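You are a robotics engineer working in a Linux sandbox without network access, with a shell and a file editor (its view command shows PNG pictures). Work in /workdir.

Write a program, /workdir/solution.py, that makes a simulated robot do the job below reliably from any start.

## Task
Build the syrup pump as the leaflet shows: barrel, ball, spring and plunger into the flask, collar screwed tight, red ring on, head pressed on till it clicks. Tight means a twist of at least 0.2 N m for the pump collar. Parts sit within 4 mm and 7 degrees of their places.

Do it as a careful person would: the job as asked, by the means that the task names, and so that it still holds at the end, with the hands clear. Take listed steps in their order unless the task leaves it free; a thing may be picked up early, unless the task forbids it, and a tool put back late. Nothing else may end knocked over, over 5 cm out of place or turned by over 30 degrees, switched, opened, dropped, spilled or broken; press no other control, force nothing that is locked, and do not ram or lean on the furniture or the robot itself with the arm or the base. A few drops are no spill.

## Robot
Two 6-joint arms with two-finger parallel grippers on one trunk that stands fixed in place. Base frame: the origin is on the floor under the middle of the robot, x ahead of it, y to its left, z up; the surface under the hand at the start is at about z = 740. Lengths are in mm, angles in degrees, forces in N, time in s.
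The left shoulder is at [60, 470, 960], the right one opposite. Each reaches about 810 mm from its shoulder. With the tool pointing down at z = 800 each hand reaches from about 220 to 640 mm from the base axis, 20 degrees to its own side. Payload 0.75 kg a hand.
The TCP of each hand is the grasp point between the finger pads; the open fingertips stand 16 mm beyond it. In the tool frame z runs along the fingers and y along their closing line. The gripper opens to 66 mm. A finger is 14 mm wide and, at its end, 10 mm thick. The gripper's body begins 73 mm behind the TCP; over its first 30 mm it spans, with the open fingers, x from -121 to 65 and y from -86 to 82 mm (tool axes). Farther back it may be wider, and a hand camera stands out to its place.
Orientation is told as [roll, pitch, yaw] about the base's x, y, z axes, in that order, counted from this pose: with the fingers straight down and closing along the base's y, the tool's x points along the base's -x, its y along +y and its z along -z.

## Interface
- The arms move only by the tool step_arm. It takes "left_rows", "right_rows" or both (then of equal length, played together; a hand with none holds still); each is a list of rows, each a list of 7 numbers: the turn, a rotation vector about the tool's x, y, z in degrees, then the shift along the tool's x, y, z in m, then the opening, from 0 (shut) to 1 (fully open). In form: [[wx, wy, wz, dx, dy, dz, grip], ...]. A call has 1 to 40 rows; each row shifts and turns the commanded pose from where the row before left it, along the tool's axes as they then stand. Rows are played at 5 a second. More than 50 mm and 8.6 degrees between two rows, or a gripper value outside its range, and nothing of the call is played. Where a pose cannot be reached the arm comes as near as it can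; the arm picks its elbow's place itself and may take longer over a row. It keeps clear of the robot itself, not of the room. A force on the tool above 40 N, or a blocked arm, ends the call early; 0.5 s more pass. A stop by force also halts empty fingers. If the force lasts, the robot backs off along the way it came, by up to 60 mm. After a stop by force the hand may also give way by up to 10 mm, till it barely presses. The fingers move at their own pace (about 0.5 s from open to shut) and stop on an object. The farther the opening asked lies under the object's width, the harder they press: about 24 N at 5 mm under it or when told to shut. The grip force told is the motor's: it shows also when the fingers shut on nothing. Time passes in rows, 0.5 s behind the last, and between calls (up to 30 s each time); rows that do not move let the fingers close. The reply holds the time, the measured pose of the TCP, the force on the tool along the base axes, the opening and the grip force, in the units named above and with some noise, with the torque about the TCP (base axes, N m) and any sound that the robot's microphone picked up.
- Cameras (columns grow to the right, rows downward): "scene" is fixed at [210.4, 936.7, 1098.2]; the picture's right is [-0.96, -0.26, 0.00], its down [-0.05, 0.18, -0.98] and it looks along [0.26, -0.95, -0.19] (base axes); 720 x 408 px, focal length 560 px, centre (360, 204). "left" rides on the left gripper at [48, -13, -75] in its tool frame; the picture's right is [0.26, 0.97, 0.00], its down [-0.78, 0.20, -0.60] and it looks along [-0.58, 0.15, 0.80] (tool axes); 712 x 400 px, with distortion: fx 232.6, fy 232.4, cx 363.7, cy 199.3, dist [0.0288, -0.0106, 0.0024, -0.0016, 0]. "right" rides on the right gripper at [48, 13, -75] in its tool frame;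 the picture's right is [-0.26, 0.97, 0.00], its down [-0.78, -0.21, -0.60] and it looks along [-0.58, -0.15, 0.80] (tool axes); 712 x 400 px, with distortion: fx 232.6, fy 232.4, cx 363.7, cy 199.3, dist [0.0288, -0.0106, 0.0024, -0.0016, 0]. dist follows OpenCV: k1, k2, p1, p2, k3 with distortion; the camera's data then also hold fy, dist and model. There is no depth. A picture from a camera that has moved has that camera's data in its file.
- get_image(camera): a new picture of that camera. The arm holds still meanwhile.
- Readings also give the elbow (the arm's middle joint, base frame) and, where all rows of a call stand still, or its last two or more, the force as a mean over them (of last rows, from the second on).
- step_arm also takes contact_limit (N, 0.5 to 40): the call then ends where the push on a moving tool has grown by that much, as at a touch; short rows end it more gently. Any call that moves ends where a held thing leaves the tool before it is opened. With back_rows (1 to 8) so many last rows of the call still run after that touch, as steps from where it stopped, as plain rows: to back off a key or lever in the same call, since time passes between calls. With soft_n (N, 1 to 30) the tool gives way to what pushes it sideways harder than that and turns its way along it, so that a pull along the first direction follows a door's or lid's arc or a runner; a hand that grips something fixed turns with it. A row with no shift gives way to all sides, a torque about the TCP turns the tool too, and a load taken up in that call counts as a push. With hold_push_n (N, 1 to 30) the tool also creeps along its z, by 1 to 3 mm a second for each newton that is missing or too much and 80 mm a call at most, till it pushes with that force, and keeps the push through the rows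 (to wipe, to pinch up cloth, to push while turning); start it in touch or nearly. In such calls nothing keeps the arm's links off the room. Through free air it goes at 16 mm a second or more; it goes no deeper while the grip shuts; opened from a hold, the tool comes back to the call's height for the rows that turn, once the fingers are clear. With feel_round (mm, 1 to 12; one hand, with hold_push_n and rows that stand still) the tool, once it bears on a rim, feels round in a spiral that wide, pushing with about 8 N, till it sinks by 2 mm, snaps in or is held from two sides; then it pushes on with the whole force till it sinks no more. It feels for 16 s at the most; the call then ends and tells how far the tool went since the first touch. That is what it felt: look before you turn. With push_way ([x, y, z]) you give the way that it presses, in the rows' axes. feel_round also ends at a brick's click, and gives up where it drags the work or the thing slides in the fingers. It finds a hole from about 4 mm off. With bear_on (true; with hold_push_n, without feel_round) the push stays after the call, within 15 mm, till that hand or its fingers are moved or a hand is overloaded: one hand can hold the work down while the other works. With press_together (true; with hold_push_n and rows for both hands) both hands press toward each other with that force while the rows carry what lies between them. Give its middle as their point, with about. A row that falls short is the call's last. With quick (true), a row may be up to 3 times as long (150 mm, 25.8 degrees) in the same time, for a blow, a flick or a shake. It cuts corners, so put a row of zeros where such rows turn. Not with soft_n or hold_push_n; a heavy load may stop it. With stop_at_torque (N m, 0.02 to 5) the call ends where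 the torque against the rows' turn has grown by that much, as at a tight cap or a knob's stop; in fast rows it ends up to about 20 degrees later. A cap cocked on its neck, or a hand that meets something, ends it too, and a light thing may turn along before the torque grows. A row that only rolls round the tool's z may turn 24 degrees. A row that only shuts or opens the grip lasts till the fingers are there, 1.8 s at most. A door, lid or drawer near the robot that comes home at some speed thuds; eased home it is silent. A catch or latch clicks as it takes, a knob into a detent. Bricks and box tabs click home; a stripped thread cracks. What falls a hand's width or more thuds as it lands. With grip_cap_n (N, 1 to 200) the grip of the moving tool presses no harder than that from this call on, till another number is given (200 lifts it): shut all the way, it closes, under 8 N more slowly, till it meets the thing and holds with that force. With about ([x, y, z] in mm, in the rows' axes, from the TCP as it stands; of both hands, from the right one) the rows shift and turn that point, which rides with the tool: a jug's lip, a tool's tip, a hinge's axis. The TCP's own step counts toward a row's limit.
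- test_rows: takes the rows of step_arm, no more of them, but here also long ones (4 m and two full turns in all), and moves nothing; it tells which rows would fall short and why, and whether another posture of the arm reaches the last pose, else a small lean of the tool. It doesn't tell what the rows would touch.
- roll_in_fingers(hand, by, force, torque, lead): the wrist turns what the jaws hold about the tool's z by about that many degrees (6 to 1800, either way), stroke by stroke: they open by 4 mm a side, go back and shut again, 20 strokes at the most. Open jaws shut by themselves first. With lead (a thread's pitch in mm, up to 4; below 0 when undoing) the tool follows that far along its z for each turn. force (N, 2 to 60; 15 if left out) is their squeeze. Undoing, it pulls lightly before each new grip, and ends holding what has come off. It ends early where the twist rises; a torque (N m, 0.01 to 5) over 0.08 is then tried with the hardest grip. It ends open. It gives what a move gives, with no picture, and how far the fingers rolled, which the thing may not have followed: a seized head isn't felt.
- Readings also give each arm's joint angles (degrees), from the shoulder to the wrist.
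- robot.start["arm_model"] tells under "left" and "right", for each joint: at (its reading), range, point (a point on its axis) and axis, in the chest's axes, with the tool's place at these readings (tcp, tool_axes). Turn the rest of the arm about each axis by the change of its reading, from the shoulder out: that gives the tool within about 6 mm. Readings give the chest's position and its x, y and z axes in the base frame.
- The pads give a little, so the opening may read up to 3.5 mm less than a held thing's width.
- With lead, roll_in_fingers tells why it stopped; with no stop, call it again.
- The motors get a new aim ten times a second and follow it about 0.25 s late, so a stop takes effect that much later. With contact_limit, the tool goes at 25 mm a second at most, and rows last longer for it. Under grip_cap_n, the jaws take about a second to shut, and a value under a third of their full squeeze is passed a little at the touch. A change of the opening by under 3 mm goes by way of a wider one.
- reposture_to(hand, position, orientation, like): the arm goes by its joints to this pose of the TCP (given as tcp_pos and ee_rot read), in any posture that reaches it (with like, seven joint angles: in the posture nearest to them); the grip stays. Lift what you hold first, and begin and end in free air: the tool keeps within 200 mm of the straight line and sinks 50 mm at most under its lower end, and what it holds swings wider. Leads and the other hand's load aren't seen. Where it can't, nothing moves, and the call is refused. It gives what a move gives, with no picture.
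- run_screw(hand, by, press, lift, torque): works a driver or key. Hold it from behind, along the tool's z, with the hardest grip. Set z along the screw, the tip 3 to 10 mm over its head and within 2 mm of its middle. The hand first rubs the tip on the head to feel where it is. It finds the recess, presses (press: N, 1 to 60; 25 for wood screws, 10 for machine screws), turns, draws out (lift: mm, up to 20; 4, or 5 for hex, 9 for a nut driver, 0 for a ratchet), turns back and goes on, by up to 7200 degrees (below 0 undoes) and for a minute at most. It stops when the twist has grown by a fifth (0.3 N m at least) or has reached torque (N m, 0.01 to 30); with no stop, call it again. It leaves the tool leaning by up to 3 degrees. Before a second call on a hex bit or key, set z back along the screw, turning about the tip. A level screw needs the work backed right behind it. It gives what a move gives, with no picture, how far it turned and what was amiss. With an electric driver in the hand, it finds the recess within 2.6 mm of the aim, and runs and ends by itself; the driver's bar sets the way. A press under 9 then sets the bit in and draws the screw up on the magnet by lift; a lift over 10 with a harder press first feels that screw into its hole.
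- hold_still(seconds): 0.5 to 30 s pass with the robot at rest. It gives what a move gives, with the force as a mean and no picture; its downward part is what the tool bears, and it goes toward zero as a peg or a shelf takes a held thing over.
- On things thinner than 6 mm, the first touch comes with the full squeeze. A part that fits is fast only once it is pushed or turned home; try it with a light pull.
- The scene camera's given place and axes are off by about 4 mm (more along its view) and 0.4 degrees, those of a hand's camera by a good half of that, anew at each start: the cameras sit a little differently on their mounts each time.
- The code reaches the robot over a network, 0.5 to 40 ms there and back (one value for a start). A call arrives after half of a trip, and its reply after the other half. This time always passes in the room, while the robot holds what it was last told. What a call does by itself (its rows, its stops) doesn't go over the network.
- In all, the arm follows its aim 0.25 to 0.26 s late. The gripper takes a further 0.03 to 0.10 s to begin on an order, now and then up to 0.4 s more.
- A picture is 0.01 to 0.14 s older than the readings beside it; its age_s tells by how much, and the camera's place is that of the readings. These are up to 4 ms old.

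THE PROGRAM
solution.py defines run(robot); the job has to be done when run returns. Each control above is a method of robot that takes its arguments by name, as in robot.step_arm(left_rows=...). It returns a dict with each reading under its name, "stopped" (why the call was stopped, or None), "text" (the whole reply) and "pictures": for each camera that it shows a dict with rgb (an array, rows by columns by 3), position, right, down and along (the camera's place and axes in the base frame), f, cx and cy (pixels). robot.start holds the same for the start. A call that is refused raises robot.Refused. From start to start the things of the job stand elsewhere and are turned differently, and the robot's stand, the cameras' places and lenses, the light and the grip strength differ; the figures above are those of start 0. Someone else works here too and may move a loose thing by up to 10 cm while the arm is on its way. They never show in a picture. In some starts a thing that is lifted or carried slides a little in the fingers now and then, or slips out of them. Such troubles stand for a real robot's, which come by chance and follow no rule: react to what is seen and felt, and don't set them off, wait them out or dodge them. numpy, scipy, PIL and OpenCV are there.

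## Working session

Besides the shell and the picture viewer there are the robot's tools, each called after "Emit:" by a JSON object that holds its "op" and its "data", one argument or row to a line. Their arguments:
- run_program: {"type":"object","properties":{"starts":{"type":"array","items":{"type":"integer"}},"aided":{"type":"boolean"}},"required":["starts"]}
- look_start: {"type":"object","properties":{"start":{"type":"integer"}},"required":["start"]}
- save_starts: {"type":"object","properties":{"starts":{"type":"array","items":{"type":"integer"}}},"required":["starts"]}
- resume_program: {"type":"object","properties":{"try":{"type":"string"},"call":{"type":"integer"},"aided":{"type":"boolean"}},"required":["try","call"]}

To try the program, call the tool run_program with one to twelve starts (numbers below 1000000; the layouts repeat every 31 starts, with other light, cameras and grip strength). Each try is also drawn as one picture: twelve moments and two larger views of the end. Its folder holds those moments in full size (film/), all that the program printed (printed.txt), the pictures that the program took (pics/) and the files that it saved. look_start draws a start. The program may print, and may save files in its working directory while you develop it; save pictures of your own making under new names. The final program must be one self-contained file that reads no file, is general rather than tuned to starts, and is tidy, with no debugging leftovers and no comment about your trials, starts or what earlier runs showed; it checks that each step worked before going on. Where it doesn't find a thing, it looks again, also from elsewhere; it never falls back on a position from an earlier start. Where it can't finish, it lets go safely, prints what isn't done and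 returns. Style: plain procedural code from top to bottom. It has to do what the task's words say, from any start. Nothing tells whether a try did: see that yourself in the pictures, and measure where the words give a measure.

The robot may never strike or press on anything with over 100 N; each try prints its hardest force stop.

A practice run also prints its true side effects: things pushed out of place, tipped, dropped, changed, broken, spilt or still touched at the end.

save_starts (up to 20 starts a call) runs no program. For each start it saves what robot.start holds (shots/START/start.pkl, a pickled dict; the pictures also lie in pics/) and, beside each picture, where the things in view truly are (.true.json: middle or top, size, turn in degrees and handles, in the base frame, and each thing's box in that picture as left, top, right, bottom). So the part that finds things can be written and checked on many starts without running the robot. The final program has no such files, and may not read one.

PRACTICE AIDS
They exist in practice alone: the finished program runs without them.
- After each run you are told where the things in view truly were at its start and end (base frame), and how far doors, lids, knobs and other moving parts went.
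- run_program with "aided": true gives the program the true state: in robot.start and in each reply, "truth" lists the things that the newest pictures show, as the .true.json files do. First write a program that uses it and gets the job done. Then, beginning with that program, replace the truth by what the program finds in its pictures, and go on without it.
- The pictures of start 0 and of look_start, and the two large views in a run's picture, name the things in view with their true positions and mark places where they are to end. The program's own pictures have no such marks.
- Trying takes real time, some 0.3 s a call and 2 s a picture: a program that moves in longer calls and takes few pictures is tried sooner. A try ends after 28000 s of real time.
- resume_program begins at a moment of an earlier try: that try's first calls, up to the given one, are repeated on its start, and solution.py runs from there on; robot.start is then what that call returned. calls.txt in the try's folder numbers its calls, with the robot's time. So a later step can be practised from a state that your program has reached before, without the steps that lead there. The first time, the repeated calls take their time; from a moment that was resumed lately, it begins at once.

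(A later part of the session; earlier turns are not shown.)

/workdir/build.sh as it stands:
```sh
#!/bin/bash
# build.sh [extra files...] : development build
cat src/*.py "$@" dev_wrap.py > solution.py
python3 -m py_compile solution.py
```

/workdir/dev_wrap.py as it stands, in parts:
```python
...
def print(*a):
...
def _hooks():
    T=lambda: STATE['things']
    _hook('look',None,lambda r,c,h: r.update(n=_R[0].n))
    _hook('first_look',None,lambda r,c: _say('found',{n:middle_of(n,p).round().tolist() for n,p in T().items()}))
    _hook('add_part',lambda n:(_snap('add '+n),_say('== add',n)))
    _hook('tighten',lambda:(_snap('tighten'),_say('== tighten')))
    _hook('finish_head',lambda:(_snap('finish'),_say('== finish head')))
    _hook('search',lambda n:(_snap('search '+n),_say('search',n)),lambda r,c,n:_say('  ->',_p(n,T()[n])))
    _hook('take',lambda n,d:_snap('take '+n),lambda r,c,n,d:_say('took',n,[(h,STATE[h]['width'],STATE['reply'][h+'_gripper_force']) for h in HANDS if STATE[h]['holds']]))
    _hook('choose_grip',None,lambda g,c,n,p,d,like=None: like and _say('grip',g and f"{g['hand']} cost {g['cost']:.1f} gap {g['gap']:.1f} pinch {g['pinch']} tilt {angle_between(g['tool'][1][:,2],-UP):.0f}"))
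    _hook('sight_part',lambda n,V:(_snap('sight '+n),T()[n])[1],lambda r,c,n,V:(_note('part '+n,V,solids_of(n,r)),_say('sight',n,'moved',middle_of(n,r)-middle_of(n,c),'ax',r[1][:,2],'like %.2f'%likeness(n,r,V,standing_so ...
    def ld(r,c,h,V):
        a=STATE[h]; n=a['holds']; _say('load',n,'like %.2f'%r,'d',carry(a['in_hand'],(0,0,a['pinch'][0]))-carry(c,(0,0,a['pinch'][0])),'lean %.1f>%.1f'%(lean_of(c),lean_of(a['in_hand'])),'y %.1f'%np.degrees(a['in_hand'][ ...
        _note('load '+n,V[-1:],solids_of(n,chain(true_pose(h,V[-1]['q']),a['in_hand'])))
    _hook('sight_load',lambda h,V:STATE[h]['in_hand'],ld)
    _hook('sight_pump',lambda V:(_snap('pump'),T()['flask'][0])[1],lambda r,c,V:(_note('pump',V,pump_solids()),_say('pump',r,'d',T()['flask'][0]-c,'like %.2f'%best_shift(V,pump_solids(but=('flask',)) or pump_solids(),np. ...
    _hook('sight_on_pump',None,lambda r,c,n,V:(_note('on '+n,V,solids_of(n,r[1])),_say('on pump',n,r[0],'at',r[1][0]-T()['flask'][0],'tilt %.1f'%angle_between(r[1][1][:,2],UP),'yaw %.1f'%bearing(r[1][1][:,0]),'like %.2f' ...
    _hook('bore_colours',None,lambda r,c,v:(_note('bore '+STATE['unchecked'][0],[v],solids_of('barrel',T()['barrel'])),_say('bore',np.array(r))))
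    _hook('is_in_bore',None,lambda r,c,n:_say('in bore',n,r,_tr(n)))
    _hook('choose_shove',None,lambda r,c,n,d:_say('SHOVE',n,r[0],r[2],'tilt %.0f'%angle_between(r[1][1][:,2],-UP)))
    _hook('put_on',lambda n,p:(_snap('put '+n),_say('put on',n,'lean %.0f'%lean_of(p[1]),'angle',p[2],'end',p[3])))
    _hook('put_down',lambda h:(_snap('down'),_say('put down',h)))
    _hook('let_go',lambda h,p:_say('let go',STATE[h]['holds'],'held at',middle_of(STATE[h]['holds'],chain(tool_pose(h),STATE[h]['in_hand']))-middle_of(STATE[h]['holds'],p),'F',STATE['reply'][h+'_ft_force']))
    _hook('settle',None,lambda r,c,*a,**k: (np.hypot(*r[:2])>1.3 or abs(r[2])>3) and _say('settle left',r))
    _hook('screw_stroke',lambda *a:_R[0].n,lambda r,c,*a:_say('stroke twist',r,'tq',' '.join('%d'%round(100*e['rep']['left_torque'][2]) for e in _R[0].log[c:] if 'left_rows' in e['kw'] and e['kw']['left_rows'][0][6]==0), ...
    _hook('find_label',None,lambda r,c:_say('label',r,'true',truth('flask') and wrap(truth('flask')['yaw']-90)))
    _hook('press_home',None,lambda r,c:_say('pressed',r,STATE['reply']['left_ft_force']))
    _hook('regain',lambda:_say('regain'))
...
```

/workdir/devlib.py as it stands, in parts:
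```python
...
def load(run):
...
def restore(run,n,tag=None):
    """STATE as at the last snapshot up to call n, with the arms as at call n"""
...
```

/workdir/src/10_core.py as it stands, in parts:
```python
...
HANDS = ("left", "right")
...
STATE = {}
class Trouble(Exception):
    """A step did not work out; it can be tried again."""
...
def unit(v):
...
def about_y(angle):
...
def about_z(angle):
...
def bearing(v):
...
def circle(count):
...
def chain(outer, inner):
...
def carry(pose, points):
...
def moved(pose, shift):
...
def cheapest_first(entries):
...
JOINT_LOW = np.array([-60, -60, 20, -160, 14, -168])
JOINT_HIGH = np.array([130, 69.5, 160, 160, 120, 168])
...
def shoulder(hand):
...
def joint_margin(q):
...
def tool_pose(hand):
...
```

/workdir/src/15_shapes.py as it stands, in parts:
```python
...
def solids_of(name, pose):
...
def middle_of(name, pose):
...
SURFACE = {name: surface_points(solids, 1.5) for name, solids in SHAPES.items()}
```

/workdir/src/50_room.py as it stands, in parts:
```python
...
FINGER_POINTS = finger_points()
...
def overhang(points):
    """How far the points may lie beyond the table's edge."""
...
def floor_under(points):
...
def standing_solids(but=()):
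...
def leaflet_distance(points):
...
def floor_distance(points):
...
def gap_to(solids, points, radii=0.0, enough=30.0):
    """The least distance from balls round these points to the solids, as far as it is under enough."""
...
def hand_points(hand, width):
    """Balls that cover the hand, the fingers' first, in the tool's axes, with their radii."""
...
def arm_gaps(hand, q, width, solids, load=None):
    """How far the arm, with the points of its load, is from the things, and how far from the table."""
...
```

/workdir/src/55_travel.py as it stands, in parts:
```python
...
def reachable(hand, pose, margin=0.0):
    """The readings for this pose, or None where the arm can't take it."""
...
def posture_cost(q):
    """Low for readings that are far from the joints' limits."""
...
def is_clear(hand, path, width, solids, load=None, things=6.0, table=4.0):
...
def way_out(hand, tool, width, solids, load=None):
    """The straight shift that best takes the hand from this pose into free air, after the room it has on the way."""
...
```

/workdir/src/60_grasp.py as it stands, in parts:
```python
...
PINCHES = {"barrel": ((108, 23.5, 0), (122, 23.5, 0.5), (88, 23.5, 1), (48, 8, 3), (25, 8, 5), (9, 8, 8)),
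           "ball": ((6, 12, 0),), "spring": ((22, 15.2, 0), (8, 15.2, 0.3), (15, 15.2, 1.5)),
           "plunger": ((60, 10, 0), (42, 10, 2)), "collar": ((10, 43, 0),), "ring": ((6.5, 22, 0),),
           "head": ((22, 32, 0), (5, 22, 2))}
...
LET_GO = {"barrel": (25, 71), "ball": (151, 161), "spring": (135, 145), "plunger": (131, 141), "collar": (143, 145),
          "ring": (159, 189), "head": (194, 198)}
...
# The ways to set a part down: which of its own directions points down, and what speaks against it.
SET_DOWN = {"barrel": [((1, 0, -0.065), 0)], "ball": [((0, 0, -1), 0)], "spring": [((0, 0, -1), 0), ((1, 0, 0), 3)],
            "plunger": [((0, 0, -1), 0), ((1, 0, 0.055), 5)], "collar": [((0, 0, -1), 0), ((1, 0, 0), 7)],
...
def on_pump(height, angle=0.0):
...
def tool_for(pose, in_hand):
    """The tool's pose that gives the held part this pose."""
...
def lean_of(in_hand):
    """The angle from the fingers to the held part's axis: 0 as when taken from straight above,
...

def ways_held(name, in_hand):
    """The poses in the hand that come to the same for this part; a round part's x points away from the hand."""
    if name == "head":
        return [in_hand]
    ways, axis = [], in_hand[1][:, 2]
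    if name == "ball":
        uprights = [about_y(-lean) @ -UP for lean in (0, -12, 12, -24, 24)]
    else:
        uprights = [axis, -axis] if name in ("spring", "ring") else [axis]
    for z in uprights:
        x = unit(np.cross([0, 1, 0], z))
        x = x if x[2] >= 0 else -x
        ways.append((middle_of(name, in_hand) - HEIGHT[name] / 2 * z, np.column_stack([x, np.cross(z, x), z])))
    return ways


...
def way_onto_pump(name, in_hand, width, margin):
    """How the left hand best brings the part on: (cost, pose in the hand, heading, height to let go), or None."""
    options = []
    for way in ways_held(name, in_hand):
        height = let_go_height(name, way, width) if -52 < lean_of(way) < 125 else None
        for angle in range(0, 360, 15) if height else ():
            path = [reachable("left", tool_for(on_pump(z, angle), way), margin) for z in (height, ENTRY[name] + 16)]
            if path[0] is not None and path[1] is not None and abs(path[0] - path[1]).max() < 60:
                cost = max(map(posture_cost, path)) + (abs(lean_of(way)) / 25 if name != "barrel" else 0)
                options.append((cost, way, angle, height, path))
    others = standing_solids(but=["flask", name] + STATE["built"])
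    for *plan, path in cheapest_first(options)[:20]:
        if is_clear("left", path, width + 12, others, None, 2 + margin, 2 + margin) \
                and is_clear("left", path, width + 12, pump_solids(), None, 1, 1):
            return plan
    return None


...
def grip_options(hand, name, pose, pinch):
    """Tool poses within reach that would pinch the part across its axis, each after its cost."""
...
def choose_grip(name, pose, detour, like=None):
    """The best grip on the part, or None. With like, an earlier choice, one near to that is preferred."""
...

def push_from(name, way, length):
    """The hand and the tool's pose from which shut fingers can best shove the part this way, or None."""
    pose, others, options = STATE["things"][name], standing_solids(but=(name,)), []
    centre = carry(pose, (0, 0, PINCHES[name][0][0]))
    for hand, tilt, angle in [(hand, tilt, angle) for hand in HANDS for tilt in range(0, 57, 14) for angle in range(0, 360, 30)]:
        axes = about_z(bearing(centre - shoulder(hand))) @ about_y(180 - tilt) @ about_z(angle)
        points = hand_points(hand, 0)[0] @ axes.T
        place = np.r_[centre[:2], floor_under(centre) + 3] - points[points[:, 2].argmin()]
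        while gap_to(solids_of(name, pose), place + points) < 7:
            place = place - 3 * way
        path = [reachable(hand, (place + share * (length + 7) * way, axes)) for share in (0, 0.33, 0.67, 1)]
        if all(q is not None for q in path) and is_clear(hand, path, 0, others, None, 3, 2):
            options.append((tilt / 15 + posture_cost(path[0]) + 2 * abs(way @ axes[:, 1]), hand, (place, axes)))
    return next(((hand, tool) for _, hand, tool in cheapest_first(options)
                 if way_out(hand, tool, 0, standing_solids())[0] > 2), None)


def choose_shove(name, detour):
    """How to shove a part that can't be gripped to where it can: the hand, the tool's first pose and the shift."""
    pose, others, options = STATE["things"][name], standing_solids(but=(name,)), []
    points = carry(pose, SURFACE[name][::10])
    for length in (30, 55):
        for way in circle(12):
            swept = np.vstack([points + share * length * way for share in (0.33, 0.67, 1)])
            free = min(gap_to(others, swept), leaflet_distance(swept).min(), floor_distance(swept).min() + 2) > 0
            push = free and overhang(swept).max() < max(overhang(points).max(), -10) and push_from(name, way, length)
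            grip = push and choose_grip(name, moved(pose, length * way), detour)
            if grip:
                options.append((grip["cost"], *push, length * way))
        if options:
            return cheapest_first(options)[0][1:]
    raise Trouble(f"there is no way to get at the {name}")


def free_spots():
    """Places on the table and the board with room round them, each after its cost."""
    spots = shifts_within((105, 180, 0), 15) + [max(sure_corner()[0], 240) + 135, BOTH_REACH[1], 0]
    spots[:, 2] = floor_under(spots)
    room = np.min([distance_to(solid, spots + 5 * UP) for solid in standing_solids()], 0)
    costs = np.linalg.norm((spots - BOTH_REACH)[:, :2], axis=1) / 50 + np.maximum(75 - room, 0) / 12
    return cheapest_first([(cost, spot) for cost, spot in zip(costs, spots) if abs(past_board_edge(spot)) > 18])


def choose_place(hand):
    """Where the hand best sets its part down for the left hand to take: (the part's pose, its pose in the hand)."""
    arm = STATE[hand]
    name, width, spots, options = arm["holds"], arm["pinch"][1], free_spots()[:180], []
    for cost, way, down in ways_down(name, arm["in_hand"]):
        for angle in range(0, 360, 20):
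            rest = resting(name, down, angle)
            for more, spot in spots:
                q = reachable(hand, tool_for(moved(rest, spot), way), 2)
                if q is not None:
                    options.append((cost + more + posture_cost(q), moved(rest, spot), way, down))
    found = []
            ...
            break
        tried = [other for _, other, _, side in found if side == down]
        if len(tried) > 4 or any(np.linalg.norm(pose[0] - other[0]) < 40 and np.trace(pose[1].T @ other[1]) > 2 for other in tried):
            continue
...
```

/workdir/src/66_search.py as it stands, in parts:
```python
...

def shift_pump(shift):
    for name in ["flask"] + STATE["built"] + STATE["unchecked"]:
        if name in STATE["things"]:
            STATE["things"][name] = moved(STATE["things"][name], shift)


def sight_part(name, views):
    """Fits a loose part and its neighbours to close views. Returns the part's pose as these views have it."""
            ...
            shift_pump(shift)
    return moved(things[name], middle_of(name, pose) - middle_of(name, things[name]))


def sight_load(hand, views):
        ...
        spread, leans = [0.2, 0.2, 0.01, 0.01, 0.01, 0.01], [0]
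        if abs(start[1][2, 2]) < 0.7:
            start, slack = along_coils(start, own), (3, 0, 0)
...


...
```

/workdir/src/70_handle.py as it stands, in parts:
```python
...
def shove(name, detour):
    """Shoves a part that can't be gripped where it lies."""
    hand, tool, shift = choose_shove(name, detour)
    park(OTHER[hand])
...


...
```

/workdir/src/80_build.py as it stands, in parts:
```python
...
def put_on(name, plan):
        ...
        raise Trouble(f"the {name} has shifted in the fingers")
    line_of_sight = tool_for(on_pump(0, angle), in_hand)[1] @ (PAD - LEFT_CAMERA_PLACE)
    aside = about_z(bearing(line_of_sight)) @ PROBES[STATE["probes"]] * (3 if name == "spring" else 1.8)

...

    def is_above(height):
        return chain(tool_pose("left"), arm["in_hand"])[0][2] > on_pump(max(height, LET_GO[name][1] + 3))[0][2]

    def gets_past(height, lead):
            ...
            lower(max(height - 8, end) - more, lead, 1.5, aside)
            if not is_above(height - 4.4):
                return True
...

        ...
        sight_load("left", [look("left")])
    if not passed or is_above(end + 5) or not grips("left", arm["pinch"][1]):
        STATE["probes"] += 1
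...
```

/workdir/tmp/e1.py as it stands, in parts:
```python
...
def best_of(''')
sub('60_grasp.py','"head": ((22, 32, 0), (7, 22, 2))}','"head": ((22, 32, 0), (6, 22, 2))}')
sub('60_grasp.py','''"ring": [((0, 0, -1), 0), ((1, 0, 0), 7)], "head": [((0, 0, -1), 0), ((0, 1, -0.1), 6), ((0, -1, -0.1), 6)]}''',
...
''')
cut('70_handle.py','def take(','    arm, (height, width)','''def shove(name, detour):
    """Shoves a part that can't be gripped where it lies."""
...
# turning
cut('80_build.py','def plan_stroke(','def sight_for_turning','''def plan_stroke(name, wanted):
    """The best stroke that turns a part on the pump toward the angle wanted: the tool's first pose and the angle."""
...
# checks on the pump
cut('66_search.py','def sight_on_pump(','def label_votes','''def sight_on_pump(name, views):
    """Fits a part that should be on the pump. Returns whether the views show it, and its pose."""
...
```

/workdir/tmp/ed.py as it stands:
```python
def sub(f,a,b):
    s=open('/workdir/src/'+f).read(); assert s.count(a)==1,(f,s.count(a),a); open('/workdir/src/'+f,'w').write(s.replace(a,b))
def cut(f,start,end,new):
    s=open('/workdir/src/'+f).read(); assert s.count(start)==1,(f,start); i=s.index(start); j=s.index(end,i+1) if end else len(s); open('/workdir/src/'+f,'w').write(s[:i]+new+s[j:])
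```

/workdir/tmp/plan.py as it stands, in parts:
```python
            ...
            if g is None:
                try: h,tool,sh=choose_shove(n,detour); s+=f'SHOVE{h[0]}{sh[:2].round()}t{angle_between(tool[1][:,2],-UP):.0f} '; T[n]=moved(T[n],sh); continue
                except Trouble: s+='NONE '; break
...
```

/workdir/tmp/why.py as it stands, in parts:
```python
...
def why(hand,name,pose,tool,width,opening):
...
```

```bash
cd /workdir && cat > tmp/r92.py <<'EOF'
import sys; sys.path.insert(0,'/workdir/tmp')
from why import *
restore('032_start92',505,'sight ring'); T=STATE['things']; n='ring'
print({k:v[0].round() for k,v in T.items()}, STATE['board'], STATE['leaflet'][0], bearing(STATE['leaflet'][1][:,0]))
print('leaflet dist',leaflet_distance(T[n][0][None]))
for h in HANDS:
    for p in PINCHES[n]:
        O=grip_options(h,n,T[n],p); R=[why(h,n,T[n],t,p[1],p[1]+9) for c,t in O]
        print(' ',h,p,len(O),{k:(v,round(float(max(r[1] for r in R if r[0]==k)),1)) for k,v in Counter(r[0] for r in R).items()})
pose, others= T[n], standing_solids(but=(n,)); points = carry(pose, SURFACE[n][::10])
for length in (30,55):
    for way in circle(12):
        swept = np.vstack([points + share * length * way for share in (0.33, 0.67, 1)])
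        free = min(gap_to(others, swept), leaflet_distance(swept).min(), floor_distance(swept).min() + 2)
        print(length,bearing(way).round(),'free %.1f'%free,'push',bool(push_from(n,way,length)),'grip',bool(choose_grip(n,moved(pose,length*way),6)))
EOF
./py tmp/r92.py
```

```text
{'flask': array([535., 275., 740.]), 'ring': array([590., 227., 740.]), 'head': array([ 475., -263.,  740.]), 'barrel': array([535., 275., 755.]), 'plunger': array([535., 276., 870.]), 'collar': array([535., 275., 876.])} [525.44 -81.06   0.68] [708.09 175.8  740.  ] 4.0
leaflet dist [99.09]
  left (6.5, 22, 0) 401 {'things': (345, -4.6), 'table': (56, -5.4)}
  right (6.5, 22, 0) 0 {}
30 0.0 free 2.0 push False grip False
30 30.0 free 2.0 push False grip False
30 60.0 free 2.0 push False grip False
30 90.0 free -0.7 push False grip False
30 120.0 free -12.3 push False grip False
30 150.0 free -13.0 push False grip False
30 180.0 free -3.8 push False grip False
30 -150.0 free 2.0 push False grip True
30 -120.0 free 2.0 push False grip True
30 -90.0 free 2.0 push False grip True
30 -60.0 free 2.0 push False grip True
30 -30.0 free 2.0 push False grip False
55 0.0 free 2.0 push False grip False
55 30.0 free 2.0 push False grip False
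55 60.0 free 2.0 push False grip False
55 90.0 free -3.5 push False grip False
55 120.0 free -13.0 push False grip False
55 150.0 free -13.0 push False grip False
55 180.0 free -9.1 push False grip False
55 -150.0 free 2.0 push False grip True
55 -120.0 free 2.0 push False grip True
55 -90.0 free 2.0 push False grip True
55 -60.0 free 2.0 push False grip True
55 -30.0 free 2.0 push False grip True
```

View /workdir/runs/032_start92/film/09_899s.png

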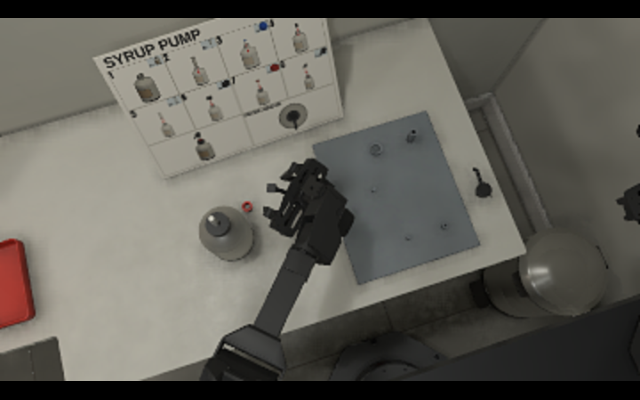

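```bash
cd /workdir && cat > tmp/e.py <<'EOF'
from ed import *
cut('60_grasp.py','def push_from','def free_spots','''def push_from(name, way, length):
    """The hand and the tool's pose from which shut fingers can best shove the part this way, or None."""
    pose, others, options = STATE["things"][name], standing_solids(but=(name,)), []
    centre = carry(pose, (0, 0, PINCHES[name][0][0]))
    leans = [(0, 0)] + [(tilt, aside) for tilt in (14, 28, 42, 56) for aside in (0, 40, -40, 75, -75, 110, -110)]
    for hand, (tilt, aside), angle in [(hand, lean, angle) for hand in HANDS for lean in leans for angle in range(0, 360, 30)]:
        axes = about_z(bearing(centre - shoulder(hand)) + aside) @ about_y(180 - tilt) @ about_z(angle)
        points = hand_points(hand, 0)[0] @ axes.T
        place = np.r_[centre[:2], floor_under(centre) + 3] - points[points[:, 2].argmin()]
        q = reachable(hand, (place, axes))
        if q is not None:
            options.append((tilt / 15 + posture_cost(q) + 2 * abs(way @ axes[:, 1]), hand, place, axes, points))
    for _, hand, place, axes, points in cheapest_first(options):
        while gap_to(solids_of(name, pose), place + points) < 7:
            place = place - 3 * way
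        path = [reachable(hand, (place + share * (length + 7) * way, axes)) for share in (0, 0.33, 0.67, 1)]
        if all(q is not None for q in path) and is_clear(hand, path, 0, others, None, 3, 2) \\
                and way_out(hand, (place, axes), 0, standing_solids())[0] > 2:
            return hand, (place, axes)
    return None


def choose_shove(name, detour):
    """How to shove a part that can't be gripped to where it can: the hand, the tool's first pose and the shift."""
    pose, others = STATE["things"][name], standing_solids(but=(name,))
    points = carry(pose, SURFACE[name][::10])
    for length in (30, 55, 80):
        options = []
        for way in circle(12):
            swept = np.vstack([points + share * length * way for share in (0.33, 0.67, 1)])
            free = min(gap_to(others, swept), leaflet_distance(swept).min(), floor_distance(swept).min() + 2) > 0
            push = free and overhang(swept).max() < max(overhang(points).max(), -10) and push_from(name, way, length)
            grip = push and choose_grip(name, moved(pose, length * way), detour)
            if grip:
                options.append((grip["cost"], *push, length * way))
        if options:
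            return cheapest_first(options)[0][1:]
    raise Trouble(f"there is no way to get at the {name}")


''')
EOF
cd tmp && python3 e.py; cd ..; cat > tmp/r92.py <<'EOF'
import sys; sys.path.insert(0,'/workdir/tmp')
from why import *
restore('032_start92',505,'sight ring'); T=STATE['things']; n='ring'
pose, others= T[n], standing_solids(but=(n,)); points = carry(pose, SURFACE[n][::10])
for length in (30,):
    for way in circle(12):
        t=time.time(); p=push_from(n,way,length)
        print(length,bearing(way).round(),'push',p and (p[0],p[1][1][:,2].round(2),p[1][1][:,1].round(2)),time.time()-t)
t=time.time(); print(choose_shove(n,6),time.time()-t)
EOF
./py tmp/r92.py
```

```text
30 0.0 push None 0.6241307258605957
30 30.0 push None 0.6517956256866455
30 60.0 push None 0.6546049118041992
30 90.0 push None 0.6458499431610107
30 120.0 push None 0.5785238742828369
30 150.0 push None 0.5578761100769043
30 180.0 push None 0.5655755996704102
30 -150.0 push None 0.6219608783721924
30 -120.0 push None 0.6440067291259766
30 -90.0 push None 0.6404590606689453
30 -60.0 push None 0.6251137256622314
30 -30.0 push None 0.627469539642334Traceback (most recent call last):
  File "/workdir/tmp/r92.py", line 9, in <module>
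    t=time.time(); print(choose_shove(n,6),time.time()-t)
                         ~~~~~~~~~~~~^^^^^
  File "/workdir/src/60_grasp.py", line 237, in choose_shove
    raise Trouble(f"there is no way to get at the {name}")
devlib.Trouble: there is no way to get at the ring
```

```bash
cd /workdir && cat > tmp/r92b.py <<'EOF'
import sys; sys.path.insert(0,'/workdir/tmp')
from why import *
restore('032_start92',505,'sight ring'); T=STATE['things']; n='ring'
pose, others= T[n], standing_solids(but=(n,)); c=carry(pose,(0,0,6.5)); hand='left'
print(STATE['left']['offsets'], np.linalg.norm((c-shoulder(hand))[:2]))
rows=[]
for tilt in range(0,85,7):
  for aside in range(-120,121,15):
    for angle in range(0,360,15):
        axes = about_z(bearing(c - shoulder(hand)) + aside) @ about_y(180 - tilt) @ about_z(angle)
        points = hand_points(hand, 0)[0] @ axes.T
        if points[:,2].argmin()>=2*len(FINGER_POINTS): continue
        place = np.r_[c[:2], 743] - points[points[:, 2].argmin()]
        q=reachable(hand,(place,axes))
        if q is None: continue
        rows.append((arm_gaps(hand,q,0,others)[0],tilt,aside,angle,joint_margin(q),q))
rows.sort(key=lambda r:-r[0]); print(len(rows))
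for r in rows[:25]: print('%.1f'%r[0],r[1:4],'%.1f'%r[4],r[5].round())
print(JOINT_LOW,JOINT_HIGH)
EOF
./py tmp/r92b.py; python3 - <<'EOF'
import pickle,glob
d=pickle.load(open('/workdir/runs/032_start92/log.pkl','rb'))
print(d['log'][0]['rep']['arm_model']['left'])
EOF
```

```text
[-1.05 -0.53  0.69  1.95  0.5  -3.1 ] 583.118725346069
2180
8.5 (56, 75, 345) 0.5 [ 43.  69.  49. -60.  76. 133.]
7.1 (56, 75, 330) 1.1 [ 43.  68.  50. -61.  76. 149.]
7.1 (49, 75, 90) 3.6 [ 42.  66.  52. -54.  72.  26.]
6.9 (56, 75, 0) 0.8 [ 43.  69.  50. -60.  76. 119.]
6.7 (49, 75, 270) 2.8 [  42.   67.   51.  -54.   73. -155.]
2.5 (42, 75, 90) 6.0 [ 40.  64.  53. -47.  69.  21.]
2.2 (49, 75, 75) 1.4 [ 42.  68.  47. -54.  74.  38.]
2.1 (42, 75, 270) 5.2 [  40.   64.   52.  -47.   70. -159.]
1.3 (42, 75, 105) 5.7 [ 40.  64.  53. -47.  69.   6.]
1.0 (49, 75, 345) 3.4 [ 41.  66.  51. -54.  73. 130.]
0.2 (28, 90, 90) 0.8 [ 35.  69.  37. -30.  80.  19.]
-0.8 (28, 90, 105) 0.4 [ 35.  69.  36. -30.  81.   4.]
-0.9 (42, 75, 75) 3.7 [ 40.  66.  48. -47.  71.  34.]
-1.2 (35, 75, 90) 7.7 [ 38.  62.  54. -40.  67.  16.]
-2.4 (49, 75, 330) 4.0 [ 41.  65.  52. -54.  72. 145.]
-2.8 (21, 75, 75) 6.8 [ 33.  63.  46. -24.  69.  18.]
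-3.1 (49, 75, 315) 4.6 [ 41.  65.  54. -54.  72. 161.]
-3.1 (56, 75, 30) 0.6 [ 43.  69.  49. -60.  76.  88.]
-3.1 (56, 60, 345) 9.9 [ 43.  60.  70. -71.  60. 138.]
-3.3 (35, 75, 75) 5.5 [ 38.  64.  49. -40.  69.  29.]
-3.3 (28, 75, 75) 6.5 [ 35.  63.  48. -32.  68.  24.]
-3.4 (49, 60, 90) 12.0 [ 41.  58.  70. -63.  56.  27.]
-3.5 (49, 75, 0) 3.7 [ 41.  66.  52. -54.  72. 115.]
-3.8 (56, 75, 15) 1.3 [ 43.  68.  51. -61.  75. 104.]
-3.9 (21, 90, 90) 3.4 [ 33.  66.  40. -23.  77.  16.]
[ -60  -60   20 -160   14 -168] [130.   69.5 160.  160.  120.  168. ]
{'at': [49.37, 2.52, 0.0, 77.12, 0.09, 101.48, 49.17], 'range': [[-175.0, 175.0], [-104.0, 70.0], [0.0, 0.0], [2.0, 178.0], [-175.0, 175.0], [-105.0, 126.0], [-175.0, 175.0]], 'point': [[60.0, 470.0, -48.1], [60.0, 470.0, 0.0], [60.0, 470.0, 0.0], [107.3, 414.8, 297.1], [235.4, 265.5, 333.1], [299.5, 190.9, 351.1], [298.0, 192.3, 246.3]], 'axis': [[0.0, 0.0, -1.0], [0.759, 0.6511, 0.0], [0.0, 0.0, 0.0], [0.759, 0.6511, 0.0], [-0.6405, 0.7466, -0.1799], [0.7591, 0.6509, -0.0016], [0.0139, -0.0138, 0.9998]], 'slides': [False, False, False, False, False, False, False], 'tcp': [296.8, 193.6, 151.4], 'tool_axes': [[-0.9999, 0.003, 0.0132], [0.0032, 0.9999, 0.0138], [-0.0131, 0.0138, -0.9998]]}
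```

```bash
cd /workdir && cat > tmp/e.py <<'EOF'
from ed import *
cut('60_grasp.py','def push_from','def free_spots','''def along_with(name):
    """The names of the things that move when this one does."""
    names = ["flask"] + STATE["built"] + STATE["unchecked"] if name == "flask" else [name]
    return [name for name in names if name in STATE["things"]]


def shift_thing(name, shift):
    for other in along_with(name):
        STATE["things"][other] = moved(STATE["things"][other], shift)


def push_from(name, shift):
    """The hand and the tool's pose from which shut fingertips can best give the thing this shift, or None."""
    things, way, options = STATE["things"], unit(shift), []
    own = [solid for other in along_with(name) for solid in solids_of(other, things[other])]
    centre = carry(things[name], (0, 0, PINCHES[name][0][0] if name in PINCHES else 0))
    leans = [(0, 0)] + [(tilt, aside) for tilt in (14, 28, 42, 56) for aside in (0, 40, -40, 75, -75, 110, -110)]
    for hand, (tilt, aside), angle in [(hand, lean, angle) for hand in HANDS for lean in leans for angle in range(0, 360, 30)]:
        axes = about_z(bearing(centre - shoulder(hand)) + aside) @ about_y(180 - tilt) @ about_z(angle)
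        points = hand_points(hand, 0)[0] @ axes.T
        place = np.r_[centre[:2], floor_under(centre) + (15 if name == "flask" else 3)] - points[points[:, 2].argmin()]
        q = reachable(hand, (place, axes))
        if q is not None:
            options.append((tilt / 15 + posture_cost(q) + 2 * abs(way @ axes[:, 1]), hand, place, axes, points))
    for _, hand, place, axes, points in cheapest_first(options):
        tips = points[:, 2] < points[:, 2].min() + 20
        while gap_to(own, place + points[tips]) < 7:
            place = place - 3 * way
        path = [reachable(hand, (place + share * (shift + 7 * way), axes)) for share in (0, 0.33, 0.67, 1)]
        if gap_to(own, place + points) > 6.9 and all(q is not None for q in path) \\
                and is_clear(hand, path, 0, standing_solids(but=along_with(name)), None, 3, 2) \\
                and way_out(hand, (place, axes), 0, standing_solids())[0] > 2:
            return hand, (place, axes)
    return None


def choose_shove(name, detour):
    """How to free a part that can't be gripped: what to shove, its shift, the hand and the tool's first pose."""
    for shoved, length in ((name, 30), (name, 55), ("flask", 30), ("flask", 45), (name, 80)):
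        points, options = carry(STATE["things"][shoved], SURFACE[shoved][::10]), []
        for shift in length * circle(12):
            swept = np.vstack([points + share * shift for share in (0.33, 0.67, 1)])
            free = min(gap_to(standing_solids(but=along_with(shoved)), swept), leaflet_distance(swept).min(),
                       floor_distance(swept).min() + 2) > 0
            push = free and overhang(swept).max() < max(overhang(points).max(), -10) and push_from(shoved, shift)
            shift_thing(shoved, shift)
            grip = push and choose_grip(name, STATE["things"][name], detour)
            shift_thing(shoved, -shift)
            if grip:
                options.append((grip["cost"], shoved, shift, *push))
        if options:
            return cheapest_first(options)[0][1:]
    raise Trouble(f"there is no way to get at the {name}")


''')
cut('66_search.py','def shift_pump','def sight_part','')
import re
s=open('/workdir/src/66_search.py').read().replace('shift_pump(','shift_thing("flask", '); open('/workdir/src/66_search.py','w').write(s)
sub('70_handle.py','''    """Shoves a part that can't be gripped where it lies."""
    hand, tool, shift = choose_shove(name, detour)''','''    """Shoves a part that can't be gripped where it lies, or the flask that is in the way."""
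    shoved, shift, hand, tool = choose_shove(name, detour)''')
sub('70_handle.py','''    STATE["things"][name] = moved(STATE["things"][name], shift)
''','''    shift_thing(shoved, shift)
''')
EOF
cd tmp && python3 e.py; cd ..; sed -i "s/_say('SHOVE',n,r\[0\],r\[2\],'tilt %.0f'%angle_between(r\[1\]\[1\]\[:,2\],-UP))/_say('SHOVE',n,r[:3],'tilt %.0f'%angle_between(r[3][1][:,2],-UP))/" dev_wrap.py
sed -i "s/try: h,tool,sh=choose_shove(n,detour); s+=f'SHOVE{h\[0\]}/try: w,sh,h,tool=choose_shove(n,detour); s+=f'SHOVE{w}{h[0]}/; s/T\[n\]=moved(T\[n\],sh); continue/shift_thing(w,sh); continue/" tmp/plan.py
grep -n shift_pump src/*.py; cat > tmp/r92.py <<'EOF'
import sys; sys.path.insert(0,'/workdir/tmp')
from why import *
restore('032_start92',505,'sight ring'); T=STATE['things']; n='ring'
t=time.time(); r=choose_shove(n,6); print(r,reachable(r[2],r[3]),time.time()-t)
EOF
./py tmp/r92.py
```

```text
('flask', array([-15.  ,  25.98,   0.  ]), 'left', (array([563.86, 211.25, 770.45]), array([[-0.46,  0.79,  0.41],
       [ 0.82,  0.21,  0.53],
       [ 0.33,  0.58, -0.74]]))) [ 41.86  61.31  55.33 -46.35  72.15  -5.86] 22.0795316696167
```

```bash
cd /workdir && for d in runs/02[6-9]_* runs/032_*; do if grep -q "put on spring lean [4-9][0-9]\|put on spring lean 1[0-9][0-9]" $d/dev.txt 2>/dev/null; then echo "== $d"; sed -n '/add spring/,/add plunger/p' $d/dev.txt | grep -v "regain\|bore\|^.*pump True" | cut -c1-190 | head -24; fi; done
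```

```text
== runs/029_start72
[115 203s] == add spring
[121 211s] sight spring moved [-0.07 -0.16  0.5 ] ax [-0.98 -0.19 -0.  ] like 0.30
[121 211s] grip right cost 12.3 gap 10.9 pinch (8, 15.2) tilt 5
[128 221s] load spring like 0.29 d [-3.19 -0.13 -0.33] lean 95.1>95.1 y -0.0 w 14.7 <err [8.4 2.9 0.1] tilt 91/90>
[128 221s] took spring [('right', 14.7, 23.0)]
[128 221s] put down right
[131 234s] load spring like 0.32 d [-0.91 -0.03 -0.07] lean 95.1>95.1 y -0.0 w 14.7 <err [7.5 1.1 1. ] tilt 90/90>
[134 238s] let go spring held at [-0.14  0.71  0.74] F [2.9, 5.4, 3.1]
[143 255s] sight spring moved [ 1.09 -0.16 -0.25] ax [-0.75  0.66 -0.  ] like 0.29
[143 255s] grip left cost 5.2 gap 30.0 pinch (22, 15.2) tilt 0
[151 265s] load spring like 0.37 d [-0.09  0.03 -0.04] lean 90.0>90.0 y 0.0 w 14.5 <err [ 8.6 -0.4 -1.6] tilt 90/89>
[151 265s] took spring [('left', 14.5, 22.8)]
[151 265s] put on spring lean 90 angle 255 end 143
[155 277s] load spring like 0.49 d [-0.93  0.09  1.01] lean 90.0>90.0 y -0.0 w 14.5 <err [ 5.1 -2.3 -0.7] tilt 0/1>
[161 284s] load spring like 0.40 d [-0.1  -0.01 -0.05] lean 90.0>90.0 y -0.0 w 14.5 <err [ 5.2 -1.8 -0.7] tilt 0/1>
[161 284s] let go spring held at [-0.17  0.3  43.69] F [-3.3, 0.3, 2.4]
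the spring is in place
[167 295s] == add plunger
== runs/029_start76
[140 239s] == add spring
[147 249s] sight spring moved [1.94 3.13 1.1 ] ax [ 0.01 -1.   -0.01] like 0.35
[147 249s] grip right cost 9.7 gap 16.0 pinch (22, 15.2) tilt 0
[156 261s] load spring like 0.38 d [-1.97 -0.14 -0.03] lean 90.5>90.5 y 0.0 w 14.4 <err [ 4.   3.7 -1.2] tilt 90/90>
[156 261s] took spring [('right', 14.4, 28.8)]
[156 261s] put down right
[158 272s] load spring like 0.39 d [-0.09 -0.08 -0.07] lean -89.5>-89.5 y -0.0 w 14.4 <err [ 2.4  2.3 -0.6] tilt 90/89>
[162 278s] let go spring held at [0.84 0.61 1.25] F [-2.3, -3.7, -0.2]
[171 295s] sight spring moved [ 2.47 -3.04 -0.17] ax [ 0.51  0.86 -0.  ] like 0.30
[171 295s] grip left cost 5.8 gap 16.6 pinch (22, 15.2) tilt 5
[178 306s] load spring like 0.34 d [-0.89  0.03  0.13] lean 85.0>85.0 y 0.0 w 14.4 <err [ 1.4 -1.1 -0.5] tilt 90/90>
[178 306s] took spring [('left', 14.4, 29.5)]
[178 306s] put on spring lean 85 angle 60 end 143
[183 314s] load spring like 0.49 d [-0.19  0.   -0.08] lean 85.0>85.0 y -0.0 w 14.4 <err [ 1.9  2.1 -2.3] tilt 0/180>
[188 321s] load spring like 0.38 d [ 0.03 -0.    1.11] lean 85.0>85.0 y 0.0 w 14.4 <err [ 2.7  2.  -2.4] tilt 0/180>
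[188 321s] let go spring held at [ 0.59  0.23 43.75] F [-3.5, 3.5, 2.3]
the spring is in place
[193 332s] == add plunger
== runs/029_start79
[137 238s] == add spring
[144 248s] sight spring moved [ 0.89  2.11 -1.01] ax [-0.17 -0.99  0.  ] like 0.30
[144 248s] grip right cost 9.9 gap 17.3 pinch (22, 15.2) tilt 0
[151 258s] load spring like 0.39 d [-2.07  0.01 -0.02] lean 89.7>89.7 y 0.0 w 14.3 <err [ 3.3  1.5 -1.1] tilt 90/90>
[151 258s] took spring [('right', 14.3, 32.7)]
[151 258s] put down right
[153 270s] load spring like 0.47 d [ 1.14 -0.06 -0.93] lean -90.3>-90.3 y -0.0 w 14.3 <err [4.3 0.1 0.2] tilt 90/91>
[157 276s] let go spring held at [1.63 0.42 0.51] F [1.6, 2.5, 0.6]
[166 293s] sight spring moved [ 0.68 -4.72 -1.07] ax [ 0.52  0.86 -0.  ] like 0.32
[166 293s] grip left cost 5.5 gap 24.2 pinch (22, 15.2) tilt 0
[173 304s] load spring like 0.34 d [-0.08 -0.04  0.98] lean 90.1>90.1 y -0.0 w 14.3 <err [ 3.6 -4.8 -1.5] tilt 90/90>
[173 304s] took spring [('left', 14.3, 33.5)]
[173 304s] put on spring lean 90 angle 255 end 143
[178 316s] load spring like 0.43 d [ 0.04  0.21 -0.03] lean 90.1>90.1 y -0.0 w 14.3 <err [ 6.1 -6.  -0.7] tilt 0/179>
[183 323s] load spring like 0.36 d [-0.09  0.   -0.04] lean 90.1>90.1 y -0.0 w 14.3 <err [ 6.2 -5.3 -0.8] tilt 0/179>
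[183 323s] let go spring held at [-0.15 -0.36 43.77] F [-2.5, -0.1, 1.5]
the spring is in place
[188 332s] == add plunger
== runs/029_start89
[159 264s] == add spring
[174 287s] sight spring moved [-0.03  3.05 -1.16] ax [ 1.   -0.04  0.  ] like 0.27
[180 301s] sight spring moved [ 0.35 -0.04  0.87] ax [ 1.   -0.04  0.  ] like 0.29
[180 301s] grip right cost 12.9 gap 19.6 pinch (8, 15.2) tilt 15
[187 312s] load spring like 0.39 d [-0.95 -0.01 -0.27] lean -74.3>-74.3 y 0.0 w 14.7 <err [ 0.  -3.5  0.3] tilt 90/90>
[187 312s] took spring [('right', 14.7, 33.2)]
[187 312s] put down right
[189 326s] load spring like 0.34 d [-0.11  0.   -0.04] lean -74.3>-74.3 y 0.0 w 14.7 <err [ 1.9 -6.   2.5] tilt 90/89>
[192 330s] let go spring held at [0.45 0.14 2.51] F [0.2, -2.0, 0.5]
[202 348s] sight spring moved [ 4.13  1.08 -2.33] ax [-0.94  0.34  0.  ] like 0.31
[202 348s] grip left cost 5.2 gap 16.4 pinch (22, 15.2) tilt 0
[205 353s] settle left [ 0.63 -1.24 -0.43]
[209 357s] load spring like 0.43 d [-2.03  0.03 -0.01] lean 89.7>89.7 y -0.0 w 14.0 <err [ 6.9 -7.6 -2. ] tilt 90/90>
[209 357s] took spring [('left', 14.0, 33.2)]
[209 357s] put on spring lean 90 angle 255 end 143
[213 367s] load spring like 0.48 d [1.3  0.08 1.08] lean 89.7>89.7 y -0.0 w 14.0 <err [  8.5 -10.6  -0.4] tilt 0/180>
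the spring did not go on
[220 377s] put on spring lean 90 angle 255 end 143
[225 381s] load spring like 0.51 d [-0.76 -0.11  1.15] lean 89.7>89.7 y -0.0 w 14.0 <err [  7.1 -11.6  -2.1] tilt 0/179>
[230 388s] load spring like 0.44 d [ 0.07 -0.    0.06] lean 89.7>89.7 y -0.0 w 14.0 <err [  8.7 -11.5  -1.1] tilt 1/180>
the spring did not go on
[231 390s] put on spring lean 90 angle 255 end 143
[235 394s] load spring like 0.52 d [-0.76  0.06  0.14] lean 89.7>89.7 y -0.0 w 14.0 <err [  6.7 -12.1  -2.2] tilt 0/179>
[242 402s] load spring like 0.42 d [ 0.14 -0.05  1.09] lean 89.7>89.7 y -0.0 w 14.0 <err [  8.  -12.6  -1.7] tilt 1/180>
== runs/032_start89
[137 219s] == add spring
[144 229s] sight spring moved [ 3.77  8.16 -3.18] ax [ 1.   -0.01  0.  ] like 0.24
[144 229s] grip right cost 14.8 gap 18.1 pinch (8, 15.2) tilt 15
[149 236s] sight spring moved [ 1.16 -1.02 -1.26] ax [ 1.   -0.02  0.  ] like 0.28
[149 236s] grip right cost 12.9 gap 19.3 pinch (8, 15.2) tilt 15
[156 246s] load spring like 0.41 d [-0.17  0.04 -0.  ] lean -74.9>-74.9 y 0.0 w 14.3 <err [-0.2 -2.5 -2.2] tilt 90/91>
[156 246s] took spring [('right', 14.3, 33.1)]
[156 246s] put down right
[158 254s] load spring like 0.33 d [-1.19  0.03 -0.26] lean 105.1>105.1 y -0.0 w 14.3 <err [ 4.1 -7.4  0.8] tilt 90/91>
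[161 259s] let go spring held at [2.75 1.02 1.38] F [4.7, 5.6, 1.4]
the spring is not where it was
[171 275s] search spring
[183 297s]   -> [436.71  38.89 747.61] ax[-0.81  0.59 -0.  ]
[188 305s] sight spring moved [ 1.19  0.98 -3.34] ax [-0.81  0.59  0.  ] like 0.30
[188 305s] grip left cost 5.4 gap 15.4 pinch (22, 15.2) tilt 5
[195 315s] load spring like 0.45 d [-3.06 -0.06  0.25] lean 85.2>85.2 y -0.0 w 14.1 <err [  8.4 -10.3  -4.8] tilt 90/90>
[195 315s] took spring [('left', 14.1, 32.6)]
[195 315s] put on spring lean 85 angle 240 end 139
[200 325s] load spring like 0.50 d [ 0.03 -0.04  0.  ] lean 85.2>85.2 y -0.0 w 14.1 <err [  7.4 -13.6  -2.7] tilt 0/0>
[210 336s] load spring like 0.41 d [-0.03 -0.03 -0.  ] lean 85.2>85.2 y -0.0 w 14.1 <err [  6.9 -12.4  -2.7] tilt 1/0>
the spring did not go on
[211 338s] put on spring lean 85 angle 240 end 139
[215 342s] load spring like 0.49 d [-0.02  0.   -0.  ] lean 85.2>85.2 y -0.0 w 14.1 <err [  6.9 -12.6  -2.6] tilt 0/1>
[222 350s] load spring like 0.40 d [ 0.02 -0.04  0.  ] lean 85.2>85.2 y -0.0 w 14.1 <err [  7.2 -12.1  -2.9] tilt 1/0>
```

```bash
cd /workdir && sed -n '/add spring/,$p' runs/032_start89/dev.txt | tail -n +25 | grep -v "regain" | cut -c1-200 | head -60; tail -3 runs/032_start89/dev.txt
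```

```text
[211 338s] put on spring lean 85 angle 240 end 139
[215 342s] load spring like 0.49 d [-0.02  0.   -0.  ] lean 85.2>85.2 y -0.0 w 14.1 <err [  6.9 -12.6  -2.6] tilt 0/1>
[215 342s] pump True d [0.37 0.49 0.44] like 0.57 
[222 350s] load spring like 0.40 d [ 0.02 -0.04  0.  ] lean 85.2>85.2 y -0.0 w 14.1 <err [  7.2 -12.1  -2.9] tilt 1/0>
the spring did not go on
[223 352s] put on spring lean 85 angle 240 end 139
[228 356s] load spring like 0.49 d [0.04 0.03 0.  ] lean 85.2>85.2 y -0.0 w 14.1 <err [  6.6 -12.9  -2.8] tilt 0/1>
[228 356s] pump True d [0.   0.35 0.67] like 0.56 
[233 363s] load spring like 0.40 d [-0.01 -0.04 -0.  ] lean 85.2>85.2 y -0.0 w 14.1 <err [  7.1 -12.1  -2.8] tilt 1/0>
[233 363s] let go spring held at [-0.35 -2.67 48.42] F [-8.6, -0.3, 13.7]
[238 372s] bore [0.03 0.24]
[240 373s] bore [0.   0.28]
[240 373s] in bore spring False <true d[-4. -5.] low 144.0 tilt 70 relyaw 158>
[244 376s] pump True d [-0.53 -0.24 -1.81] like 0.43 
[244 376s] on pump spring True at [ -2.15   2.66 139.1 ] tilt 0.1 yaw 0.0 like 0.30 <true d[-4. -5.] low 144.0 tilt 70 relyaw 158>
the spring is not in its place
[258 400s] sight spring moved [ 1.95 -0.04 -3.33] ax [-0. -0.  1.] like 0.23
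there is no way to get at the spring
[272 430s] sight spring moved [ 1.89 -0.03 -3.31] ax [-0.  0.  1.] like 0.24
there is no way to get at the spring
[286 459s] sight spring moved [ 0.02  0.01 -1.3 ] ax [ 0. -0.  1.] like 0.23
there is no way to get at the spring
[300 488s] sight spring moved [-0.91 -0.19  0.67] ax [ 0. -0.  1.] like 0.22
there is no way to get at the spring
[314 518s] sight spring moved [1.07 0.   0.82] ax [ 0. -0.  1.] like 0.23
there is no way to get at the spring
[328 547s] sight spring moved [ 0.09 -0.11 -0.38] ax [-0. -0.  1.] like 0.23
there is no way to get at the spring
[342 577s] sight spring moved [-0.8  -0.22 -1.23] ax [0. 0. 1.] like 0.23
there is no way to get at the spring
[356 606s] sight spring moved [-0.08  1.07  1.02] ax [-0. -0.  1.] like 0.24
there is no way to get at the spring
[370 636s] sight spring moved [-0.09 -0.06  0.02] ax [-0. -0.  1.] like 0.22
there is no way to get at the spring
[384 665s] sight spring moved [-0.07  0.03  1.03] ax [ 0. -0.  1.] like 0.24
there is no way to get at the spring
[398 695s] sight spring moved [ 0.01 -0.14 -0.69] ax [ 0. -0.  1.] like 0.23
there is no way to get at the spring
[412 724s] sight spring moved [ 0.06 -0.02  0.09] ax [-0. -0.  1.] like 0.23
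there is no way to get at the spring
[426 754s] sight spring moved [-0.01  0.12 -0.02] ax [ 0. -0.  1.] like 0.23
there is no way to get at the spring
[440 784s] sight spring moved [-0.04 -0.04  0.04] ax [ 0. -0.  1.] like 0.23
there is no way to get at the spring
[454 814s] sight spring moved [-0.06  0.2   0.13] ax [0. 0. 1.] like 0.22
there is no way to get at the spring
Not done: spring, plunger, collar, ring, head, because the spring could not be put on
[457 825s] END cpu 211
Not done: spring, plunger, collar, ring, head, because the spring could not be put on
[454 814s] regain
[457 825s] END cpu 211
```

```bash
cd /workdir && cat > tmp/e.py <<'EOF'
from ed import *
sub('60_grasp.py','''def ways_held(''','''def lean_cost(name, lean):
    """What speaks against this lean: the hand's camera can't tell how deep in the fingers a crosswise spring sits."""
    return (name != "barrel") * abs(lean) / 25 + (name == "spring") * max(abs(lean - 15) - 38, 0) / 4


def ways_held(''')
sub('60_grasp.py','''                cost = max(map(posture_cost, path)) + (abs(lean_of(way)) / 25 if name != "barrel" else 0)
                options.append((cost, way, angle, height, path))''','''                options.append((max(map(posture_cost, path)) + lean_cost(name, lean_of(way)), way, angle, height, path))''')
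sub('66_search.py','''    return moved(things[name], middle_of(name, pose) - middle_of(name, things[name]))''',
'''    return moved(things[name], (middle_of(name, pose) - middle_of(name, things[name])) * [1, 1, name != "spring"])''')
sub('66_search.py','''if abs(start[1][2, 2]) < 0.7:''','''if abs(start[1][2, 2]) < 0.5:''')
sub('80_build.py','''        return chain(tool_pose("left"), arm["in_hand"])[0][2] > on_pump(max(height, LET_GO[name][1] + 3))[0][2]''',
'''        return chain(tool_pose("left"), arm["in_hand"])[0][2] > on_pump(height)[0][2]''')
sub('80_build.py','''            if not is_above(height - 4.4):''','''            if not is_above(max(height - 4.4, deep_enough)):''')
sub('80_build.py','''    if not passed or is_above(end + 5) or not grips''','''    if not passed or is_above(deep_enough) or not grips''')
sub('80_build.py','''    line_of_sight = tool_for(''','''    deep_enough = end + 3.5 if name == "spring" else max(end + 5, LET_GO[name][1] + 3)
    line_of_sight = tool_for(''')
EOF
cd tmp && python3 e.py; cd ..; ./py tmp/plan.py '[35,38,41,45,48,58]'
```

```text
L04 | bar rc6g30 lc1g17 l86 | bal rc9g11 lc3g30 l0 | spr rc11g15 [-1.  0.  0.]lc12g16 l70 (8s)| plu rc6g29 lc0g24 l0 | col rc8g25 lc0g14 l0 S-310 | rin lc2g28 l0 | hea rc6g30 lc1g29 l0  22s
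L07 | bar rc12g13 lc3g27 l71 (6s)| bal lc4g12 l0 | spr rc13g15 [-1.  0.  0.]lc9g25 l60 (6s)| plu lc4g30 l-30 | col lc4g21 l-20 S-310 | rin lc1g21 l0 | hea lc0g30 l0  15s
L10 | bar lc6g22 l106 | bal lc3g18 l0 | spr rc13g15 [-1.  0.  0.]lc9g21 l50 (7s)| plu lc5g30 l-30 | col rc9g15 lc0g30 l0 S-310 | rin lc1g15 l0 | hea lc1g30 l-10  13s
L14 | bar rc15g30 lc2g24 l76 | bal lc7g13 l0 | spr rc10g16 [-1.  0.  0.]lc9g28 l50 (6s)| plu lc5g30 l-30 | col lc0g16 l0 S-310 | rin lc1g30 l0 | hea rc6g30 lc0g23 l0  16s
L17 | bar rc6g30 lc1g22 l86 | bal lc1g14 l0 | spr rc10g18 [-1.  0.  0.]lc9g30 l50 (6s)| plu lc5g30 l-30 | col lc0g16 l0 S-320 | rin lc1g23 l0 | hea lc5g14 l-25  12s
L27 | bar lc4g30 l87 | bal rc7g30 lc2g13 l0 | spr rc23g2 [-1.  0.  0.]lc10g12 l55 (7s)| plu rc6g30 lc0g30 l0 | col rc9g16 lc0g15 l0 S-320 | rin lc1g28 l0 | hea lc0g18 l-0  15s
```

```bash
cd /workdir && sed -i 's/if len(tried) > 4 or any/if len(tried) > 8 or any/' src/60_grasp.py && ./py tmp/plan.py '[35,38,58]'; sed -i 's/"spring": \[((0, 0, -1), 0), ((1, 0, 0), 3)\]/"spring": [((0, 0, -1), 0), ((1, 0, 0), 10)]/' src/60_grasp.py;  ./py tmp/plan.py '[35,38,41,45,48,58]'
```

```text
L04 | bar rc6g30 lc1g17 l86 | bal rc9g11 lc3g30 l0 | spr rc11g15 [-1.  0.  0.]lc10g16 l55 (11s)| plu rc6g29 lc0g24 l0 | col rc8g25 lc0g14 l0 S-310 | rin lc2g28 l0 | hea rc6g30 lc1g29 l0  25s
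L07 | bar rc12g13 lc3g27 l71 | bal lc4g12 l0 | spr rc13g15 [-1.  0.  0.]lc9g25 l60 (9s)| plu lc4g30 l-30 | col lc4g21 l-20 S-310 | rin lc1g21 l0 | hea lc0g30 l0  17s
L27 | bar lc4g30 l87 | bal rc7g30 lc2g13 l0 | spr rc23g2 [-1.  0.  0.]lc10g12 l55 (10s)| plu rc6g30 lc0g30 l0 | col rc9g16 lc0g15 l0 S-320 | rin lc1g28 l0 | hea lc0g18 l-0  18s
L04 | bar rc6g30 lc1g17 l86 | bal rc9g11 lc3g30 l0 | spr rc16g7 lc2g26 l-15 | plu rc6g29 lc0g24 l0 | col rc8g25 lc0g14 l0 S-310 | rin lc2g28 l0 | hea rc6g30 lc1g29 l0  18s
L07 | bar rc12g13 lc3g27 l71 | bal lc4g12 l0 | spr rc16g11 lc0g19 l0 | plu lc4g30 l-30 | col lc4g21 l-20 S-310 | rin lc1g21 l0 | hea lc0g30 l0  12s
L10 | bar lc6g22 l106 | bal lc3g18 l0 | spr rc14g15 lc0g30 l0 | plu lc5g30 l-30 | col rc9g15 lc0g30 l0 S-310 | rin lc1g15 l0 | hea lc1g30 l-10  8s
L14 | bar rc15g30 lc2g24 l76 | bal lc7g13 l0 | spr rc15g14 lc0g23 l0 | plu lc5g30 l-30 | col lc0g16 l0 S-310 | rin lc1g30 l0 | hea rc6g30 lc0g23 l0  12s
L17 | bar rc6g30 lc1g22 l86 | bal lc1g14 l0 | spr rc15g17 lc0g30 l0 | plu lc5g30 l-30 | col lc0g16 l0 S-320 | rin lc1g23 l0 | hea lc5g14 l-25  9s
L27 | bar lc4g30 l87 | bal rc7g30 lc2g13 l0 | spr rc30g2 [-1.  0.  0.]lc10g12 l55 (10s)| plu rc6g30 lc0g30 l0 | col rc9g16 lc0g15 l0 S-320 | rin lc1g28 l0 | hea lc0g18 l-0  18s
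```

```bash
cd /workdir && ./build.sh && ./py tmp/undef.py
```

```text
(no output)
```

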